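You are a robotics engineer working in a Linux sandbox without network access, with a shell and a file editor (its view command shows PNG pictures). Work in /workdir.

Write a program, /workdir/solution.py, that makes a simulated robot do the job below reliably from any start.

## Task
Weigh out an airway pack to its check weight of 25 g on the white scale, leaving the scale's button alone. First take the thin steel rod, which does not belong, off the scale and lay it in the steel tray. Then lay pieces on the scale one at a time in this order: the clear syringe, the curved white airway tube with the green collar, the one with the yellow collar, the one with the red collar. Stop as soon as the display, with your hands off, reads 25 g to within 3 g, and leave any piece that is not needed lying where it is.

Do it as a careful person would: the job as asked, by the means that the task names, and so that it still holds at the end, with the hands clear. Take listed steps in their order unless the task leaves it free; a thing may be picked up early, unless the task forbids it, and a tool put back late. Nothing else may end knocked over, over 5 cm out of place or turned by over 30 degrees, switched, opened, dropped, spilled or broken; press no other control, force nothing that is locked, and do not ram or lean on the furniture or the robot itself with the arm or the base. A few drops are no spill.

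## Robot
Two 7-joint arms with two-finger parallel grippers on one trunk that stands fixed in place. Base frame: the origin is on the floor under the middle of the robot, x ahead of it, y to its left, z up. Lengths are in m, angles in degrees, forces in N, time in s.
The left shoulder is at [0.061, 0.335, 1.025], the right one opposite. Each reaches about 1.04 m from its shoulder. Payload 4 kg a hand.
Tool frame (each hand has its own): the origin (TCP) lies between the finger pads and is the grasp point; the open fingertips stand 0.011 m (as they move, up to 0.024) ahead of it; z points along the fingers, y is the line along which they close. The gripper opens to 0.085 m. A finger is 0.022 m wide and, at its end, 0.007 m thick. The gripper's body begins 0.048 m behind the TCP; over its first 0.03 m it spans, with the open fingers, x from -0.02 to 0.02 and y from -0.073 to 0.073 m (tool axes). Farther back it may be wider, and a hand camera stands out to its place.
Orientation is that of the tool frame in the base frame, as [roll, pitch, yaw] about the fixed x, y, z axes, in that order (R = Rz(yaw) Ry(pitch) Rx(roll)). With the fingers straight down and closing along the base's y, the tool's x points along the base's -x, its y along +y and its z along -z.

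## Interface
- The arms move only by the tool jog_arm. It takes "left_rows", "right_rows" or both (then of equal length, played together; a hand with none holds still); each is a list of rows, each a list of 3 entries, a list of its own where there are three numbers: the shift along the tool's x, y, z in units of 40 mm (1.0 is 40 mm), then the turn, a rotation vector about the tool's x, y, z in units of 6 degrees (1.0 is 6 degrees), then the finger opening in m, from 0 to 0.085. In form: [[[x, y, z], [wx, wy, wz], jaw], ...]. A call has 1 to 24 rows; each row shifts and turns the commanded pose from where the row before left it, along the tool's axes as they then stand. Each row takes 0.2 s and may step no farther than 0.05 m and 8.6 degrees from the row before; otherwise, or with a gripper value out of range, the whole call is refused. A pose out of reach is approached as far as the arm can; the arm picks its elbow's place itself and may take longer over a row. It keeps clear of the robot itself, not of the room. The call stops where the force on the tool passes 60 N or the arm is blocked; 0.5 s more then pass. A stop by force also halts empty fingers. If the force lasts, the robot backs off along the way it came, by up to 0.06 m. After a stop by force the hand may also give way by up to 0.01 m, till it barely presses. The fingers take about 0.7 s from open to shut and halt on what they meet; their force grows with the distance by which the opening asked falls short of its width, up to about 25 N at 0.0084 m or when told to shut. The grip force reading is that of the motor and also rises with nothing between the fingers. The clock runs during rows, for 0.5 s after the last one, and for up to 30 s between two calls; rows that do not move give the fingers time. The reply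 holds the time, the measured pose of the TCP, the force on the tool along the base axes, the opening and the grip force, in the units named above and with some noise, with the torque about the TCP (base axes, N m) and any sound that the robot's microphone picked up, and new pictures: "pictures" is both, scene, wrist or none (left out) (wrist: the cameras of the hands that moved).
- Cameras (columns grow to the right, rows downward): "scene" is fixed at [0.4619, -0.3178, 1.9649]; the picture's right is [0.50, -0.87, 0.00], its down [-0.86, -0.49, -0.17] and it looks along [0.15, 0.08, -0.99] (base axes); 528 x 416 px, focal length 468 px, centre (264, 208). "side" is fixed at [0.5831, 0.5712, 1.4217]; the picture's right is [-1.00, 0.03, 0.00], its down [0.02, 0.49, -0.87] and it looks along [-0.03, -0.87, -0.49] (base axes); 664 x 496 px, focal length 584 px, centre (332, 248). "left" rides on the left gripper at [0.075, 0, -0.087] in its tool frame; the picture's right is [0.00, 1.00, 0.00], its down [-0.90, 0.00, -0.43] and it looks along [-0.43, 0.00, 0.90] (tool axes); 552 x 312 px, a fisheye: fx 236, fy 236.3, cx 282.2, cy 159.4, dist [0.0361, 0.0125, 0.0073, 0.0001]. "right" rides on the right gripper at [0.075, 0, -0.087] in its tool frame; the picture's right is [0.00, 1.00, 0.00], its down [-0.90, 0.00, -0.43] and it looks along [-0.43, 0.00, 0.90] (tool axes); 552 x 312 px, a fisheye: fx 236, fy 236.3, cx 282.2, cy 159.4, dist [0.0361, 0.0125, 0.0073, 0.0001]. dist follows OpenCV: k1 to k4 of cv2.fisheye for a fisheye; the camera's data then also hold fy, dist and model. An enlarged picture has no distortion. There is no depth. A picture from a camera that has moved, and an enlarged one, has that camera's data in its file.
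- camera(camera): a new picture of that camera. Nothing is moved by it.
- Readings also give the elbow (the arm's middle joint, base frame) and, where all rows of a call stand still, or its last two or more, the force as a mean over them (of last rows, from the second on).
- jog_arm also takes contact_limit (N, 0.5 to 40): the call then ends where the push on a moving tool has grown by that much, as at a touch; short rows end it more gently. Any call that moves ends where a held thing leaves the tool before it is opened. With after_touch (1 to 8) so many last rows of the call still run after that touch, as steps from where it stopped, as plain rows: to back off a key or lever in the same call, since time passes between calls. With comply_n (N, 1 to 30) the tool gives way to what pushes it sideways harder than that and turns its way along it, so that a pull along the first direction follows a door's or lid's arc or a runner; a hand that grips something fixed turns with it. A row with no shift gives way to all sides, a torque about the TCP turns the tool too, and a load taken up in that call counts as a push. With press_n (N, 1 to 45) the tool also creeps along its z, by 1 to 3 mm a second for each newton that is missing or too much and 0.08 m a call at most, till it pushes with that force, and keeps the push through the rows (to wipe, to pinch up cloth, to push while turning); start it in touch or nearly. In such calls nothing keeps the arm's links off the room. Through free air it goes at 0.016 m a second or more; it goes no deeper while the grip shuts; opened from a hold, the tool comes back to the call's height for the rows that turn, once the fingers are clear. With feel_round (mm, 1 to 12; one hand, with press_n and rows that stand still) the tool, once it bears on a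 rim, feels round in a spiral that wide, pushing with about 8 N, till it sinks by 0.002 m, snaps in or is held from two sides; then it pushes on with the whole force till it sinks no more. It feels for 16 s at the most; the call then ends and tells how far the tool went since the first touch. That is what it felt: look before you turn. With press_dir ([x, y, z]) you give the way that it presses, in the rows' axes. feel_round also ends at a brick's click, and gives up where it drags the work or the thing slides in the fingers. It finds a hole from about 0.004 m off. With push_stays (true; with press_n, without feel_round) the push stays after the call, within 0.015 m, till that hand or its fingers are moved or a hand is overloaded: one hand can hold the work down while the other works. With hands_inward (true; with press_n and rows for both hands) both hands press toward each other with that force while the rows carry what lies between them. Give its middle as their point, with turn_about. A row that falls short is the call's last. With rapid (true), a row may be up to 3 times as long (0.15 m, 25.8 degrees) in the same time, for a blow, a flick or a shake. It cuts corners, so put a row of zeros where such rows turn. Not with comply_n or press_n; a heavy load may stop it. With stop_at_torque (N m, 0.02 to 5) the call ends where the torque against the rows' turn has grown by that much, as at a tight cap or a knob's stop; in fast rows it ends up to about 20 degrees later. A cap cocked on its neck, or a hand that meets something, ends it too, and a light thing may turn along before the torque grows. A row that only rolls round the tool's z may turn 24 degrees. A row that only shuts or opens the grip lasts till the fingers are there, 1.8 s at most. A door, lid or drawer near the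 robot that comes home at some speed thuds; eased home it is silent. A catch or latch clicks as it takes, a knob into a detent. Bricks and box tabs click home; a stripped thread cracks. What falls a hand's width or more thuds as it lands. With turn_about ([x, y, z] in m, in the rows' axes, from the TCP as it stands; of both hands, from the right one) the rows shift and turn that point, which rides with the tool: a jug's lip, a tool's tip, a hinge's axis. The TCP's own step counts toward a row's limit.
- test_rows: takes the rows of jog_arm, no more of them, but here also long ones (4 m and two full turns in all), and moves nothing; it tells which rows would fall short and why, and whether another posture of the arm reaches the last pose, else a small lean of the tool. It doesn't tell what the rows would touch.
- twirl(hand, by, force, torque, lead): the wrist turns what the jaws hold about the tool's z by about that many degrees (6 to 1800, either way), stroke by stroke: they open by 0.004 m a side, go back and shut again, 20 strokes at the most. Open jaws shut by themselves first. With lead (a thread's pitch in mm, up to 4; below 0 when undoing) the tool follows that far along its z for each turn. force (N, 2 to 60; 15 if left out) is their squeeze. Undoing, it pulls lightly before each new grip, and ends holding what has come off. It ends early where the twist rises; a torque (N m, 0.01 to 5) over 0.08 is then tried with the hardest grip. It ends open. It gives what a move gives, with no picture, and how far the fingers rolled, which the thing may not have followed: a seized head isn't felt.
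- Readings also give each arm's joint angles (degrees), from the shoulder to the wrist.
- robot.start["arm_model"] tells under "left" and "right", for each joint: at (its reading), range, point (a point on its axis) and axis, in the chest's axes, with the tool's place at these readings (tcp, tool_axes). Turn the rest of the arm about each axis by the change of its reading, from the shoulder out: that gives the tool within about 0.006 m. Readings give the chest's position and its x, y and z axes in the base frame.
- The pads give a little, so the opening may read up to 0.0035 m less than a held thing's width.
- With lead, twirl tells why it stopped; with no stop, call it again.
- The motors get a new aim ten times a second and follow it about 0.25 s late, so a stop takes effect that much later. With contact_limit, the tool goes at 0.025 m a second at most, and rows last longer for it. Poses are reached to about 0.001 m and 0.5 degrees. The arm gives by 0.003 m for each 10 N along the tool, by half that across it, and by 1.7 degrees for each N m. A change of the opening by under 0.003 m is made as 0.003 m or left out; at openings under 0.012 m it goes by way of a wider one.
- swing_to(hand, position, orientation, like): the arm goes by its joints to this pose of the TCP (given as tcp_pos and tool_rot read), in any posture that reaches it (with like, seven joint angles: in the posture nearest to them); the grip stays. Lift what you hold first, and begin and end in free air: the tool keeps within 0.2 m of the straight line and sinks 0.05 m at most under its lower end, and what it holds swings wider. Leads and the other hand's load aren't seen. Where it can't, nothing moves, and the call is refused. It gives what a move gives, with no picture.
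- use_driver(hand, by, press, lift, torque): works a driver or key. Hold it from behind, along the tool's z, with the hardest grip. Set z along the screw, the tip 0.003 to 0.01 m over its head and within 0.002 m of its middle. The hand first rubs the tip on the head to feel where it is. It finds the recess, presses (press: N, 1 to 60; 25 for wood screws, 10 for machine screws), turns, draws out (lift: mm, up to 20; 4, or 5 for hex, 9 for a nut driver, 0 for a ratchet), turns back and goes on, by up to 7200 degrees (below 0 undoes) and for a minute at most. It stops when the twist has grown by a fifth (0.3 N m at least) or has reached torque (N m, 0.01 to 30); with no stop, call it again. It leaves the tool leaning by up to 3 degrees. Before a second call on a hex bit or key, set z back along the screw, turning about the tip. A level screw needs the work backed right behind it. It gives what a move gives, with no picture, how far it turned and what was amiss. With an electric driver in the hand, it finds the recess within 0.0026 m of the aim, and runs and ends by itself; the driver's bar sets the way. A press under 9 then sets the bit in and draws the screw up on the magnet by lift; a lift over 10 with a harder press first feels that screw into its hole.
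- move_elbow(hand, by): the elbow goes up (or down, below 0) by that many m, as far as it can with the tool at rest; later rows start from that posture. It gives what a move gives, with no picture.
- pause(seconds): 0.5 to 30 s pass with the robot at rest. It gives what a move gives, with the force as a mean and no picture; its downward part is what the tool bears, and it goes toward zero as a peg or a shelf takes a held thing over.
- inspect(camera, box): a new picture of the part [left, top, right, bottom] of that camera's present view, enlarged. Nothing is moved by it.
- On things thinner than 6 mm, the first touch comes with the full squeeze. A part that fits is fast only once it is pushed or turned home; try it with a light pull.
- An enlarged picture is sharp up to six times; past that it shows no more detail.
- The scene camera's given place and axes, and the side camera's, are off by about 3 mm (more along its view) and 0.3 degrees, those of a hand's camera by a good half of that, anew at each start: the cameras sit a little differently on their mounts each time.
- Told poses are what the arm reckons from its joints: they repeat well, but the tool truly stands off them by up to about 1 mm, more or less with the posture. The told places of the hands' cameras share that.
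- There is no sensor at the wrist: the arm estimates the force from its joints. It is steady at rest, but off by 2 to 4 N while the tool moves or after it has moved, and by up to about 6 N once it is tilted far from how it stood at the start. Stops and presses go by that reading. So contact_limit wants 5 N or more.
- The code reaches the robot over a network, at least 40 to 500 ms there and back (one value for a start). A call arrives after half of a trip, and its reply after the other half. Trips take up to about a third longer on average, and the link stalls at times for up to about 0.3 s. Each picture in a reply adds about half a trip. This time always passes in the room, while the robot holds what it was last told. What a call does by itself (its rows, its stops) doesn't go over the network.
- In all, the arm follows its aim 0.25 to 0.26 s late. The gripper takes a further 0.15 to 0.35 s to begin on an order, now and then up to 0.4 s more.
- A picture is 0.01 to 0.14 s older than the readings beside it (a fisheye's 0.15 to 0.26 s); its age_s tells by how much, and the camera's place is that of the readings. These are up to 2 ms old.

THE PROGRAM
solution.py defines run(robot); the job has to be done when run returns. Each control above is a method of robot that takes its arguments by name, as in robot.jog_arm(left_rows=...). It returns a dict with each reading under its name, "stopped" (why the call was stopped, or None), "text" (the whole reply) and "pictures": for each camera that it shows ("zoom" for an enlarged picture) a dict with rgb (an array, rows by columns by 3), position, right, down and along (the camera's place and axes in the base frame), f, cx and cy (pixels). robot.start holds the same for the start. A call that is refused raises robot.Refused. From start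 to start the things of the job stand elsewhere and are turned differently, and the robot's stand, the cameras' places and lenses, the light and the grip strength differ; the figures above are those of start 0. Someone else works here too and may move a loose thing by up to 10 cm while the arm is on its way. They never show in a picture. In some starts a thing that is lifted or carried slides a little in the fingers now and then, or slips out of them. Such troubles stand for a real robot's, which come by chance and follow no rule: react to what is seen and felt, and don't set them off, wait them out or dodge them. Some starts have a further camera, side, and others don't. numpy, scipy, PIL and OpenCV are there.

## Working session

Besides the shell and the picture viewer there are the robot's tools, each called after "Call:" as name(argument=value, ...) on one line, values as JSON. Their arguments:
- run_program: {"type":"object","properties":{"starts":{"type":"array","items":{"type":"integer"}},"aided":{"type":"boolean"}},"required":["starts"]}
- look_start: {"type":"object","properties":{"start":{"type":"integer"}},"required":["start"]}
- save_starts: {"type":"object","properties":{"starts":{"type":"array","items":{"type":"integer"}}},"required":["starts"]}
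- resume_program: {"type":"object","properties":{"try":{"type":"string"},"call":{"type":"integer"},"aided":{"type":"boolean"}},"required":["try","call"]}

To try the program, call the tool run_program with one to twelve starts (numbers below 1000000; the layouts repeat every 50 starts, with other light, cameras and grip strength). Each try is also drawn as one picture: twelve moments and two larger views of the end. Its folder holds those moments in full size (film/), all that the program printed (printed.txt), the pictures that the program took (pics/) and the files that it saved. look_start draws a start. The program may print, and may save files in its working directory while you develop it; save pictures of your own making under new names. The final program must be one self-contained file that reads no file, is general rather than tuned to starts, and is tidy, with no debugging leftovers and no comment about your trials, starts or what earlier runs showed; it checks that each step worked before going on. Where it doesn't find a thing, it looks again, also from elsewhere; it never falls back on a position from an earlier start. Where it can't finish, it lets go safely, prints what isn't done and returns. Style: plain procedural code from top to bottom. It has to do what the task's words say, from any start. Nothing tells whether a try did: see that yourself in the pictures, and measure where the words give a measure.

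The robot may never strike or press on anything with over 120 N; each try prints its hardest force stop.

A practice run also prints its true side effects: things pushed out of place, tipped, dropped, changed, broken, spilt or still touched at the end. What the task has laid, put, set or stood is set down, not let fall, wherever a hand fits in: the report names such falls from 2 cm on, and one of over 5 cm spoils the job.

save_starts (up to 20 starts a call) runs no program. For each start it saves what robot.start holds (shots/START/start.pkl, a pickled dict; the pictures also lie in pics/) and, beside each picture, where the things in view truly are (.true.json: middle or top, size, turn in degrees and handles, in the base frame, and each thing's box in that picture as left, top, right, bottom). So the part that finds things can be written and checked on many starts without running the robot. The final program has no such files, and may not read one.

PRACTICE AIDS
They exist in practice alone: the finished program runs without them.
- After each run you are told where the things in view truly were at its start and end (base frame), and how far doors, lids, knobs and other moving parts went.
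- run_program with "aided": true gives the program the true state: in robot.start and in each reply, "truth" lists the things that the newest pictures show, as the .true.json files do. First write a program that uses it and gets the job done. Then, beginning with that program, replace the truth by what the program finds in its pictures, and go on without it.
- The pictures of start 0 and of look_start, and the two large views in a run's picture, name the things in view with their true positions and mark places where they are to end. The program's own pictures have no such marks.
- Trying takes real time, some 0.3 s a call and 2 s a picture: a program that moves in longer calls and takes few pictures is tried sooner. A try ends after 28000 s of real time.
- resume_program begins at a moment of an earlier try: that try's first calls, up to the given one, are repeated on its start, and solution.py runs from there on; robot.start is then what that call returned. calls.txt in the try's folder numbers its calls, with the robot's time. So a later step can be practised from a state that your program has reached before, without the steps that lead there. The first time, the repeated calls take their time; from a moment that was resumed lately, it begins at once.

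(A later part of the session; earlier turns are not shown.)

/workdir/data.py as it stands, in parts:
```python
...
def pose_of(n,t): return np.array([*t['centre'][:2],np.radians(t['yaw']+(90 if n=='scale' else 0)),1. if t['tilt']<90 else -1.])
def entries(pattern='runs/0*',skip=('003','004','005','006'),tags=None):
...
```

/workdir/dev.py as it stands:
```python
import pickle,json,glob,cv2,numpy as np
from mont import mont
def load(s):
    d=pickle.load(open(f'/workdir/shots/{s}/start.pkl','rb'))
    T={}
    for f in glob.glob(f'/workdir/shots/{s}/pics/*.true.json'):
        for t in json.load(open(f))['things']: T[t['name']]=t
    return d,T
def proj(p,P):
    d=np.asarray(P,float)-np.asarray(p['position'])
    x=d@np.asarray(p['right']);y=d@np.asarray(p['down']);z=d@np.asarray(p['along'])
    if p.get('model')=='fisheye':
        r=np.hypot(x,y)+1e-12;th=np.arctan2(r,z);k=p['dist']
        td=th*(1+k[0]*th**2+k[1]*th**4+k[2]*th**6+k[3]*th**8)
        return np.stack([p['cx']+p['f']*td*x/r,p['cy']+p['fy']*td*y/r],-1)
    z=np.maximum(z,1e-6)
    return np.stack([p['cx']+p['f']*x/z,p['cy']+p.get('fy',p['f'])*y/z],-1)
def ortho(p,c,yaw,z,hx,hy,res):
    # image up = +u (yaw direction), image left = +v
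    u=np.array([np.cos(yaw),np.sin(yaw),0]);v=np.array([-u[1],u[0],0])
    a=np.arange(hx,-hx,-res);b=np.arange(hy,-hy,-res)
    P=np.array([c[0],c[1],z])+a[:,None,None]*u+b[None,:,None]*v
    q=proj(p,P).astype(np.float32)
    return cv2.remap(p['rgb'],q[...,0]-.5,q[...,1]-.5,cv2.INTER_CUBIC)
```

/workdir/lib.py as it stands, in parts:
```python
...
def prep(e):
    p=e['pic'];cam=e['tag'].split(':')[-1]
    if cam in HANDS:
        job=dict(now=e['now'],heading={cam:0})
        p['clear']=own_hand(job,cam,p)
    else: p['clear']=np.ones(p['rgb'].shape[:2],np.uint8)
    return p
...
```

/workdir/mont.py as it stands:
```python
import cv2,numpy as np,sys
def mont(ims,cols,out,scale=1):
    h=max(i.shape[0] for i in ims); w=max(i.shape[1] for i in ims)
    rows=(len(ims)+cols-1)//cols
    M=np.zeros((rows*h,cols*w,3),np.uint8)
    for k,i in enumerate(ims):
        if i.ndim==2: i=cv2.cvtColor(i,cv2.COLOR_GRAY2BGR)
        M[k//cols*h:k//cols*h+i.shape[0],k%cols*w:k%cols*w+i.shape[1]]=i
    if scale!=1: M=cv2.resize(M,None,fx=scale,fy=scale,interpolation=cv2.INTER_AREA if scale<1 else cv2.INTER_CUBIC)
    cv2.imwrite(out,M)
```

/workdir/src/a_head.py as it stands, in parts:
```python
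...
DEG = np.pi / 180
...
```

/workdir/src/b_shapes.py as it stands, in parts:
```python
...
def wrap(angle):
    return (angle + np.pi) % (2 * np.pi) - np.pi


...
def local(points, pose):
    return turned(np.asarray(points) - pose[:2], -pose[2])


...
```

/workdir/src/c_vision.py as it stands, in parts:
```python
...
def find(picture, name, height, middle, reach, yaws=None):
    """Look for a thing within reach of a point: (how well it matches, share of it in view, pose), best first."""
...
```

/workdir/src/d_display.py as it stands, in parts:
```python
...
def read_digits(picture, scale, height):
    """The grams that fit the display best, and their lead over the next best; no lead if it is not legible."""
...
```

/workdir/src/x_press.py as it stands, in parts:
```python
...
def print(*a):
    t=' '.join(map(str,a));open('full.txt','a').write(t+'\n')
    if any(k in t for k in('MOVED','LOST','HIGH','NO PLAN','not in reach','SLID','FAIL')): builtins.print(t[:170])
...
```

```bash
cd /workdir && cat src/x_aided.py; cat clear.txt | head -60; ps aux | grep python | head
```

```text
import pickle, time
NAMES={'skin retractor':'rod','steel instrument tray':'tray','medium syringe':'syringe','swab scale':'scale','green oral airway':'green','yellow oral airway':'yellow','red oral airway':'red'}
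LOG=[]
import builtins
def print(*a):
    t=' '.join(map(str,a));open('full.txt','a').write(t+'\n')
    if any(k in t for k in('MOVED','LOST','HIGH','NO PLAN','not in reach','SLID','FAIL')): builtins.print(t[:170])
def proj(p,P):
    d=np.asarray(P,float)-np.asarray(p['position'])
    x=d@np.asarray(p['right']);y=d@np.asarray(p['down']);z=d@np.asarray(p['along'])
    return np.stack([p['cx']+p['f']*x/z,p['cy']+p.get('fy',p['f'])*y/z],-1)
def note(job,tag,reply):
    T={NAMES[t['name']]:t for t in reply.get('truth',[]) if t['name'] in NAMES}
    for n,t in T.items():
        new=np.array([*t['centre'][:2],np.radians(t['yaw']+(90 if n=='scale' else 0)),1. if t['tilt']<90 else -1.])
        old=job['poses'].get(n)
        if old is not None and n!=job.get('holding') and np.linalg.norm(old[:2]-new[:2])>0.004:
            print('   MOVED',n,tag,'t',job['now']['time'],old.round(3),new.round(3),'by %.3f'%np.linalg.norm(old[:2]-new[:2]),'tilt',t['tilt'],[job['now'][h+'_tcp_pos'] for h in HANDS])
        job['poses'][n]=new;job['T'][n]=t
    for c,p in reply['pictures'].items():
        q=dict(p);q['rgb']=cv2.imencode('.png',p['rgb'])[1]
        LOG.append(dict(tag=tag,cam=c,pic=q,truth=dict(job['T']),seen=list(T),now={k:v for k,v in job['now'].items() if k not in('pictures','truth','text','arm_model')}))
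def look(job,hand,tag,wide=True):
    note(job,tag+':'+hand,job['robot'].inspect(camera=hand,box=[102,0,462,300]))
def scene(job,tag,point=None,half=0.1):
    if point is None: return note(job,tag+':scene',job['robot'].camera(camera='scene'))
    p=job['robot'].start['pictures']['scene'];q=proj(p,[*point[:2],.9]);h=half*p['f']/np.linalg.norm(p['position']-[*point[:2],.9])
    q=np.clip(q,[h*1.27,h],[528-h*1.27,416-h])
    note(job,tag+':scene',job['robot'].inspect(camera='scene',box=[int(q[0]-h*1.27),int(q[1]-h),int(q[0]+h*1.27),int(q[1]+h)]))
def info(job,hand,tag):
    n=job['now'];print('  ',tag,hand,n['time'],n[hand+'_tcp_pos'],n[hand+'_joint angles'],'w',n[hand+'_grip_width'],'F',n[hand+'_force'],(n['stopped'] or '')[:90])
def best_plan(job,name,target):
    for plan in plans(job,name,target)[:8]:
        hand=plan['hand'];park(job,HANDS[hand=='left'])
        path=route(job,hand,raised(plan['grasp'],0.03,0.06))+[plan['grasp'],raised(plan['grasp'],0.035),raised(plan['release'],0.03),plan['release']]
        if in_reach(job,hand,path):
            print('   plan',name,hand,'cost %.1f'%plan['cost'],plan['grasp'][:3].round(3),(plan['grasp'][3:]/DEG).round(),'jaw',plan['jaw'],'skew',round((plan['held'][2]-job['poses'][name][2])/DEG),'to',plan['release'][:3].round(3),(plan['release'][3:]/DEG).round())
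            return plan
        print('   not in reach',hand,(plan['grasp'][3:]/DEG).round(),(plan['release'][3:]/DEG).round())
def lower(job,hand,pose,depth):
    if not move(job,hand,[raised(pose,0.008)],step=0.005,contact_limit=TOUCH+2): return True
    return not move(job,hand,[raised(pose,-depth)],step=0.001,contact_limit=TOUCH)
def transfer(job,name,target):
    for attempt in range(4):
        job['holding']=None
        plan=best_plan(job,name,target)
        if not plan: print('NO PLAN');return False
        hand=plan['hand']
        ok=travel(job,hand,raised(plan['grasp'],0.03,0.06),plan['jaw']);info(job,hand,'view %s'%ok)
        before=job['poses'][name]
        look(job,hand,'view-'+name)
        if np.linalg.norm(before[:2]-job['poses'][name][:2])>0.002: continue
        move(job,hand,[raised(plan['grasp'],0.025)])
        look(job,hand,'hover-'+name,False)
        if np.linalg.norm(before[:2]-job['poses'][name][:2])>0.002: continue
        base=foot(job,name,before)
        touched=lower(job,hand,plan['grasp'],0.008);info(job,hand,'down')
        here=hand_pose(job,hand);level=lowest(here,plan['jaw'])
        print('   touch at %.4f'%(level-base),touched,'off',(here-plan['grasp'])[:3].round(4))
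        w=SHAPES[name]['width']
        if level-base>0.007:
            print('   HIGH TOUCH');move(job,hand,[raised(here,0.04)]);continue
        grasp=raised(here,level+TIP_GAP-min(level,lowest(here,w)))
        job['holding']=name
        move(job,hand,[grasp])
        job['jaw'][hand]=0.0
        job['now']=job['robot'].jog_arm(**{hand+'_rows':[[[0,0,0],[0,0,0],0.0]]});info(job,hand,'shut')
        look(job,hand,'shut-'+name,False)
        held=job['poses'][name];print('   held error',(held-plan['held'])[:2].round(4),round(wrap(held[2]-plan['held'][2])/DEG),job['T'][name]['tilt'])
        grasp=hand_pose(job,hand)
        place=best_place(job,hand,name,target,free_places(job,name,target,held[3]),grasp,held,plan['rise'])
        release=place[1] if place else plan['release']
        ok=move(job,hand,carry_path(job,name,grasp,held,release),step=0.02);info(job,hand,'carried')
        tb=job['poses'][target]
        look(job,hand,'carry-'+name)
        here=hand_pose(job,hand)
        t=job['T'][name];exp=here[:2]+turned(held[:2]-grasp[:2],here[3]-grasp[3])
        print('   in hand',(np.array(t['centre'][:2])-exp).round(4),'dz %.4f'%(t['centre'][2]-(here[2]-grasp[2])-base-SHAPES[name]['axis']),round(wrap(np.radians(t['yaw'])-held[2]-here[3]+grasp[3])/DEG),'tilt',t['tilt'])
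        if np.linalg.norm(np.array(t['centre'][:2])-exp)>0.003: print('SLID',name,(np.array(t['centre'][:2])-exp).round(4),t['tilt'],job['now'][hand+'_grip_width'])
        if not ok or job['now'][hand+'_grip_width']<0.004:
            print('   LOST',job['now']['stopped'],job['now']['text'][:200]);move(job,hand,[raised(here,0.0,0.06)],0.04);look(job,hand,'lost-'+name);scene(job,'lost-'+name);continue
        touched=lower(job,hand,release,0.006);info(job,hand,'set')
        here=hand_pose(job,hand);print('   set off',(here-release)[:3].round(4),touched)
        move(job,hand,[here],max(w,job['now'][hand+'_grip_width'])+0.012)
        move(job,hand,[raised(here,0.03),raised(here,0.03,0.07)]);info(job,hand,'up')
        look(job,hand,'laid-'+name)
        print('   laid error',(job['poses'][name]-(place[2] if place else plan['laid']))[:2].round(4),job['T'][name]['tilt'])
        park(job,hand);info(job,hand,'park')
        scene(job,'after-'+name,placed([DISPLAY],job['poses']['scale'])[0],0.08)
        return True
def run(robot):
    job=dict(robot=robot,now=robot.start,level=COUNTER_HEIGHT,poses={},T={},heading={},jaw={h:0.04 for h in HANDS})
    try:
        for hand in HANDS:
            model=robot.start['arm_model'][hand]
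            sign=np.sign(model['axis'][6][2])
            job['heading'][hand]=outward(job,hand,robot.start[hand+'_tcp_pos'])+sign*model['at'][6]*DEG
        note(job,'start',robot.start)
        for hand in HANDS: park(job,hand);info(job,hand,'park')
        scene(job,'parked')
        if 'red' not in job['poses']:
            job['poses']['red']=np.array([*placed([(-0.019,0.302)],job['poses']['scale'])[0],job['poses']['scale'][2]+np.pi,1])
        scene(job,'zoom-scale',job['poses']['scale'],0.16)
        for v in (0.24,-0.33): scene(job,'zoom-tile',placed([(0.02,v)],job['poses']['scale'])[0],0.22)
        scene(job,'before',placed([DISPLAY],job['poses']['scale'])[0],0.08)
        for v in (0.2,-0.35,0):
            for hand,pose in vantage(job,placed([(0.04,v)],job['poses']['scale'])[0])[:1]:
                ok=travel(job,hand,pose,0.07);info(job,hand,'survey %s'%ok)
                note(job,'survey:'+hand,robot.inspect(camera=hand,box=[82,0,482,260]))
        for n in ('rod','syringe','green','yellow'):
            print(n,transfer(job,n,'tray' if n=='rod' else 'scale') or 'FAIL')
        scene(job,'end')
    finally:
        pickle.dump(LOG,open('log.pkl','wb'))
3 yellow other 4.8 own 6.2 jaw+16 p20
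13 green other 7.1 own 6.3 jaw+16 p25
18 syringe other 17.8 own 1.5 jaw+42 p50
agent     3166  0.0  0.0   4320  2668 ?        S    11:36   0:00 grep python
```

```bash
cd /workdir && cat data.py lib.py t_local.py; ls runs runs/009* | head -60
```

```text
import pickle,glob,cv2,numpy as np,re
def pose_of(n,t): return np.array([*t['centre'][:2],np.radians(t['yaw']+(90 if n=='scale' else 0)),1. if t['tilt']<90 else -1.])
def entries(pattern='runs/0*',skip=('003','004','005','006'),tags=None):
    for f in sorted(glob.glob('/workdir/'+pattern+'/log.pkl')):
        run=f.split('/')[-2]
        if run[:3] in skip: continue
        L=pickle.load(open(f,'rb'))
        for i,e in enumerate(L):
            if tags and not re.search(tags,e['tag']): continue
            e=dict(e);p=dict(e['pic']);p['rgb']=cv2.imdecode(p['rgb'],1);e['pic']=p;e['run']=run;e['i']=i
            e['poses']={n:pose_of(n,t) for n,t in e['truth'].items()}
            e['z']={n:t['centre'][2] for n,t in e['truth'].items()}
            yield e
from data import *
from mont import mont
import time,sys
exec(''.join(open(f'/workdir/src/{n}.py').read() for n in ['a_head','b_shapes','c_vision','d_display','e_arm','f_plan']))
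def prep(e):
    p=e['pic'];cam=e['tag'].split(':')[-1]
    if cam in HANDS:
        job=dict(now=e['now'],heading={cam:0})
        p['clear']=own_hand(job,cam,p)
    else: p['clear']=np.ones(p['rgb'].shape[:2],np.uint8)
    return p
def draw(im,p,name,pose,z,col):
    eye=np.array(p['position']);lean=(pose[:2]-eye[:2])/(eye[2]-z)
    s,o,v=marks_at(name,np.array([[*pose[:4],pose[4] if len(pose)>4 else 1]]),lean)
    for q in project(p,np.column_stack([s[0].real,s[0].imag,z+0*s[0].real])): cv2.circle(im,(int(q[0]),int(q[1])),1,col,-1)
from lib import *
res={}
for e in entries(pattern='runs/00[789]*',tags='^(carry|laid)'):
    if e['run']=='008_start4': continue
    k=e['tag'].split(':')[0];n=k.split('-')[1];p=prep(e)
    for m in ('tray' if n=='rod' else 'scale',n):
        P=e['poses'][m];z=e['z'][m]+(SHAPES[m]['axis']/2 if m in ROOM else 0)
        F=find(p,m,z,P[:2]+np.random.uniform(-.004,.004,2),0.015,P[2]+np.array([-5,0,5])*DEG)
        f=F[0];d=local(f[2][:2],P)*1e3
        res.setdefault((k,m),[]).append((f[0],f[1],abs(d[0]),abs(d[1]),abs(wrap(f[2][2]-P[2]))/DEG))
np.set_printoptions(precision=2,suppress=True)
for k,L in res.items():
    L=np.array(L);print(k,'match',np.percentile(L[:,0],[0,10,50]),'share',np.percentile(L[:,1],[0,50]),'dx',np.percentile(L[:,2],[50,90,100]),'dy',np.percentile(L[:,3],[50,100]),'deg',L[:,4].max().round(1))
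runs:
003_start0
004_start0
005_start0
006_start0
007_start0
007_start18
007_start21
007_start30
008_start1
008_start10
008_start11
008_start12
008_start2
008_start3
008_start4
008_start5
008_start6
008_start7
008_start8
008_start9
009_start25
009_start31
009_start32
009_start38
009_start54
009_start71
010_start1

runs/009_start25:
calls.txt
film
film.png
full.txt
log.pkl
pics
printed.txt
solution.py

runs/009_start31:
calls.txt
film
film.png
full.txt
log.pkl
pics
printed.txt
solution.py

runs/009_start32:
calls.txt
film
film.png
full.txt
log.pkl
pics
printed.txt
solution.py

runs/009_start38:
```

View /workdir/start0/pics/000_scene.png

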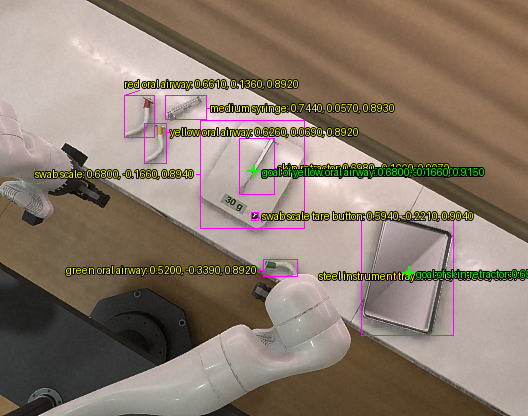

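View /workdir/start0/pics/000_side.png

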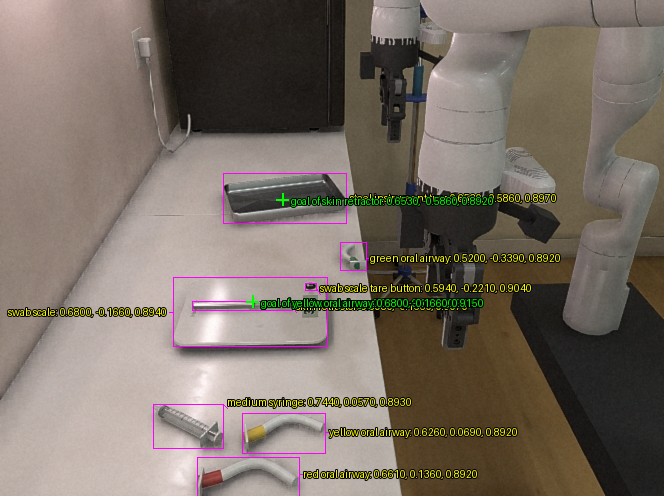

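```bash
cd /workdir && cat t_plan.py | head -40; ls shots | tr '\n' ' '; cat > t_spread.py <<'E'
from lib import *
import json,glob
NAMES={'skin retractor':'rod','steel instrument tray':'tray','medium syringe':'syringe','swab scale':'scale','green oral airway':'green','yellow oral airway':'yellow','red oral airway':'red'}
R={}
for s in range(40):
    T={}
    for f in glob.glob(f'shots/{s}/pics/*.true.json'):
        d=json.load(open(f))
        for t in (d if isinstance(d,list) else d.get('things',d.get('truth'))):
            if t['name'] in NAMES: T[NAMES[t['name']]]=t
    if 'scale' not in T: print(s,'noscale',list(T));continue
    P={n:pose_of(n,t) for n,t in T.items()}
    for n,p in P.items(): R.setdefault(n,[]).append([*p[:2],*local(p[:2],P['scale']),wrap(p[2]-P['scale'][2])/DEG if n!='scale' else p[2]/DEG,T[n]['centre'][2]])
np.set_printoptions(precision=3,suppress=True,linewidth=150)
for n,L in R.items(): L=np.array(L);print(n,len(L),L.min(0),L.max(0))
E
python3 t_spread.py
```

```text
from dev import *
import time,sys
src=''.join(open(f'src/{n}.py').read() for n in ['a_head','b_shapes','e_arm','f_plan'])
exec(src)
NAMES={'skin retractor':'rod','steel instrument tray':'tray','medium syringe':'syringe','swab scale':'scale','green oral airway':'green','yellow oral airway':'yellow','red oral airway':'red'}
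class R: pass
def mkjob(s):
    d,T=load(s);r=R();r.start=d
    poses={NAMES[n]:np.array([*t['centre'][:2],np.radians(t['yaw']+(90 if n=='swab scale' else 0)),1.]) for n,t in T.items() if n in NAMES}
    if 'red' not in poses: poses['red']=np.array([*placed([(-0.019,0.302)],poses['scale'])[0],poses['scale'][2]+np.pi,1])
    return dict(robot=r,now=d,level=.885,poses=poses,heading={'left':0,'right':0},jaw={'left':.04,'right':.04})
if __name__=='__main__':
  for s in range(40):
    job=mkjob(s);out=[];t=time.time()
    for n in ('rod',)+PIECES:
        P=plans(job,n,'tray' if n=='rod' else 'scale')
        if not P: out.append(n[:3]+' NONE');continue
        p=P[0]
        out.append('%s %s c%.1f p%d r%d k%d j%d'%(n[:3],p['hand'][0],p['cost'],round(p['grasp'][4]/DEG),round(p['grasp'][5]/DEG),round((p['held'][2]-job['poses'][n][2])/DEG),p['jaw']*1000))
        job['poses'][n]=p['laid']
    print(s,' | '.join(out),'%.1fs'%(time.time()-t))
0 1 10 11 12 13 14 15 16 17 18 19 2 20 21 22 23 24 25 26 27 28 29 3 30 31 32 33 34 35 36 37 38 39 4 5 6 7 8 9 rod 40 [   0.595   -0.284    0.018   -0.001 -180.       0.907] [   0.8      0.372    0.018    0.001 -180.       0.907]
tray 40 [   0.59    -0.677   -0.09    -0.486 -155.       0.897] [  0.978   0.085   0.178  -0.224 171.      0.897]
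syringe 40 [   0.48    -0.129    0.028    0.126 -179.       0.893] [  0.944   0.628   0.19    0.272 177.      0.893]
scale 40 [  0.583  -0.284   0.      0.    -45.      0.894] [ 0.782  0.372  0.     0.    45.     0.894]
green 40 [   0.513   -0.485   -0.167   -0.288 -178.       0.892] [  0.747   0.215  -0.059  -0.022 173.      0.892]
yellow 40 [   0.44    -0.124   -0.128    0.129 -180.       0.892] [  0.881   0.535  -0.021   0.235 177.      0.892]
red 31 [   0.356    0.018   -0.019    0.301 -180.       0.892] [   0.763    0.674   -0.018    0.302 -180.       0.892]
```

```bash
cd /workdir && cat > t_cams.py <<'E'
from lib import *
import pickle
S=set()
for s in range(40):
    d=pickle.load(open(f'shots/{s}/start.pkl','rb'))
    p=d['pictures']
    R=Rotation.from_euler('xyz',d['left_tool_rot'],degrees=True).as_matrix()
    S.add((p['scene']['rgb'].shape,p['left']['rgb'].shape,tuple((R.T@(np.array(p['left']['position'])-d['left_tcp_pos'])).round(2)+0),int(round(p['left']['f'],-1)),int(round(p['left']['cx'],-1))))
for x in S: print(x)
print(type(p['scene']['position']),p['scene'].keys())
e=next(entries('runs/009_start25',tags='view'));print(e['pic']['rgb'].shape,e['pic'].keys(),type(e['pic']['position']))
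E
python3 t_cams.py; grep -n "read_digits" *.py | head; cat runs/009_start25/full.txt | cut -c1-170 | sed -n 8,24p
```

```text
((416, 528, 3), (312, 552, 3), (np.float64(0.08), np.float64(0.0), np.float64(-0.09)), 240, 280)
<class 'numpy.ndarray'> dict_keys(['position', 'right', 'down', 'along', 'f', 'cx', 'cy', 'age_s', 'rgb'])
(552, 552, 3) dict_keys(['position', 'right', 'down', 'along', 'f', 'cx', 'cy', 'age_s', 'rgb']) <class 'numpy.ndarray'>
t_read.py:12:    r=read_digits(p,F[0][2],.903)
   down right 62.1 [0.7956, -0.2025, 0.9288] [27.3, 58.8, 21.7, 41.3, 8.8, 67.6, -65.4] w 0.0332 F [0.6, 1.4, 2.9] stopped in row 18 (right hand): the force on the tool c
   touch at -0.0001 True off [-0.0001  0.0002 -0.0026]
   shut right 64.8 [0.7956, -0.2025, 0.9309] [27.3, 58.7, 21.7, 41.1, 8.8, 67.8, -65.3] w 0.01 F [1.2, 1.2, 2.0] 
   held error [0. 0.] 0 0
   carried right 70.1 [0.6634, -0.5284, 0.9544] [-48.6, 55.8, -44.0, 53.9, 5.5, 74.8, 80.3] w 0.01 F [0.3, 0.0, 0.7] 
   in hand [0.0005 0.0002] dz -0.0005 0 tilt 0
   set right 75.9 [0.6648, -0.528, 0.917] [-49.0, 57.8, -43.4, 57.1, 5.9, 70.1, 81.6] w 0.01 F [-0.7, -0.1, 1.0] stopped in row 13 (right hand): the force on the tool cha
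   set off [0.0009 0.0002 0.0021] True
   up right 79.6 [0.6465, -0.5584, 1.0072] [-50.0, 53.9, -44.0, 46.6, 4.3, 84.1, 81.5] w 0.0219 F [-0.3, 0.8, 0.4] 
   laid error [0.001 0.001] 0
   park right 83.5 [0.3958, -0.3933, 0.9959] [-36.2, 10.1, -29.3, 106.7, 5.2, 64.9, 4.8] w 0.0219 F [-1.9, 2.1, 1.3] 
rod True
   plan syringe right cost 3.4 [ 0.932 -0.131  0.912] [10. 40.  0.] jaw 0.04 skew 0 to [ 0.799 -0.21   0.93 ] [-35.  40.   0.]
   view True right 89.8 [0.894, -0.1373, 0.9887] [6.8, 57.0, -22.9, 41.3, 29.7, 45.2, -16.3] w 0.04 F [1.6, 1.1, 0.1] 
   down right 98.0 [0.9325, -0.1315, 0.9099] [8.4, 67.7, -21.8, 32.0, 29.4, 42.9, -14.1] w 0.04 F [-0.6, -1.0, 3.9] 
   touch at 0.0005 False off [ 0.0001 -0.0005 -0.0025]
   shut right 100.7 [0.9321, -0.1306, 0.9115] [8.5, 67.7, -21.8, 31.8, 29.3, 43.2, -14.1] w 0.0165 F [0.9, 1.0, 3.5] 
```

```bash
cd /workdir && cat t_read.py && timeout 500 python3 t_read.py 2>&1 | tail -15
```

```text
from lib import *
import inspect
src=open('src/d_display.py').read().replace('return int(misfits.argmin()) if best < 0.25 and second > 1.15 * best else None','return int(misfits.argmin()),best,second/best,int(np.argsort(misfits)[1]),ink')
exec(src)
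W={'before':30,'after-rod':0,'after-syringe':9,'after-green':17,'after-yellow':25,'zoom-scale':30,'survey':30,'view-rod':30,'laid-syringe':9,'laid-green':17,'laid-yellow':25}
res={};ims=[]
for e in entries(pattern='runs/00[789]*',tags='^('+'|'.join(W)+')'):
    if e['run']=='008_start4': continue
    k=e['tag'].split(':')[0];p=prep(e);S=e['poses']['scale']
    F=find(p,'scale',.903,S[:2],0.02,S[2]+np.array([0.]))
    if not F or F[0][0]<0.55 or F[0][1]<0.4: res.setdefault(k,[]).append(None);continue
    r=read_digits(p,F[0][2],.903)
    res.setdefault(k,[]).append(r)
    if r and (r[0]!=W[k] or r[1]>0.18 or r[2]<1.2):
        print(e['run'],k,r[:4],F[0][:2]);ims.append(cv2.resize((r[4]*255).astype(np.uint8),None,fx=3,fy=3))
for k,L in res.items():
    G=[r for r in L if r];
    if G: print(k,len(L),len(G),sum(r[0]==W[k] for r in G),'misfit',np.round(np.percentile([r[1] for r in G],[50,100]),2),'ratio',np.round(np.percentile([r[2] for r in G],[0,50]),2),set(r[3] for r in G))
if ims: mont(ims,5,'v/o.png')
007_start0 zoom-scale (30, np.float32(0.5197824)) (np.float64(0.9506922000270144), np.float64(0.9999999999999997))
Traceback (most recent call last):
  File "/workdir/t_read.py", line 15, in <module>
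    print(e['run'],k,r[:4],F[0][:2]);ims.append(cv2.resize((r[4]*255).astype(np.uint8),None,fx=3,fy=3))
                                                            ~^^^
IndexError: tuple index out of range
```

```bash
cd /workdir && cat > t_read.py <<'E'
from lib import *
W={'before':30,'after-rod':0,'after-syringe':9,'after-green':17,'after-yellow':25,'zoom-scale':30,'survey':30,'view-rod':30,'laid-syringe':9,'laid-green':17,'laid-yellow':25}
res={}
for e in entries(pattern='runs/00[789]*',tags='^('+'|'.join(W)+')'):
    if e['run']=='008_start4': continue
    k=e['tag'].split(':')[0];p=prep(e);S=e['poses']['scale']
    F=find(p,'scale',.903,S[:2],0.02,S[2]+np.array([0.]))
    if not F or F[0][0]<0.55 or F[0][1]<0.4: res.setdefault(k,[]).append(None);continue
    r=read_digits(p,F[0][2],.903)
    res.setdefault(k,[]).append(r)
    if r[1]>0 and r[0]!=W[k]: print('WRONG',e['run'],k,r)
for k,L in res.items():
    G=[r for r in L if r and r[1]>0]
    if G: print(k,len(L),len(G),sum(r[0]==W[k] for r in G),'lead',np.round(np.percentile([r[1] for r in G],[0,10,50]),2))
E
timeout 500 python3 t_read.py 2>&1 | tail -15
```

```text
zoom-scale 21 21 21 lead [0.33 0.44 0.52]
before 21 21 21 lead [0.3  0.46 0.52]
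survey 63 21 21 lead [0.17 0.22 0.58]
view-rod 21 10 10 lead [0.35 0.43 0.55]
after-rod 21 21 21 lead [0.43 1.04 1.22]
laid-syringe 21 2 2 lead [0.55 0.61 0.82]
after-syringe 21 21 21 lead [0.33 1.1  1.28]
after-green 21 21 21 lead [0.77 1.7  2.21]
after-yellow 21 21 21 lead [0.2  0.32 0.44]
```

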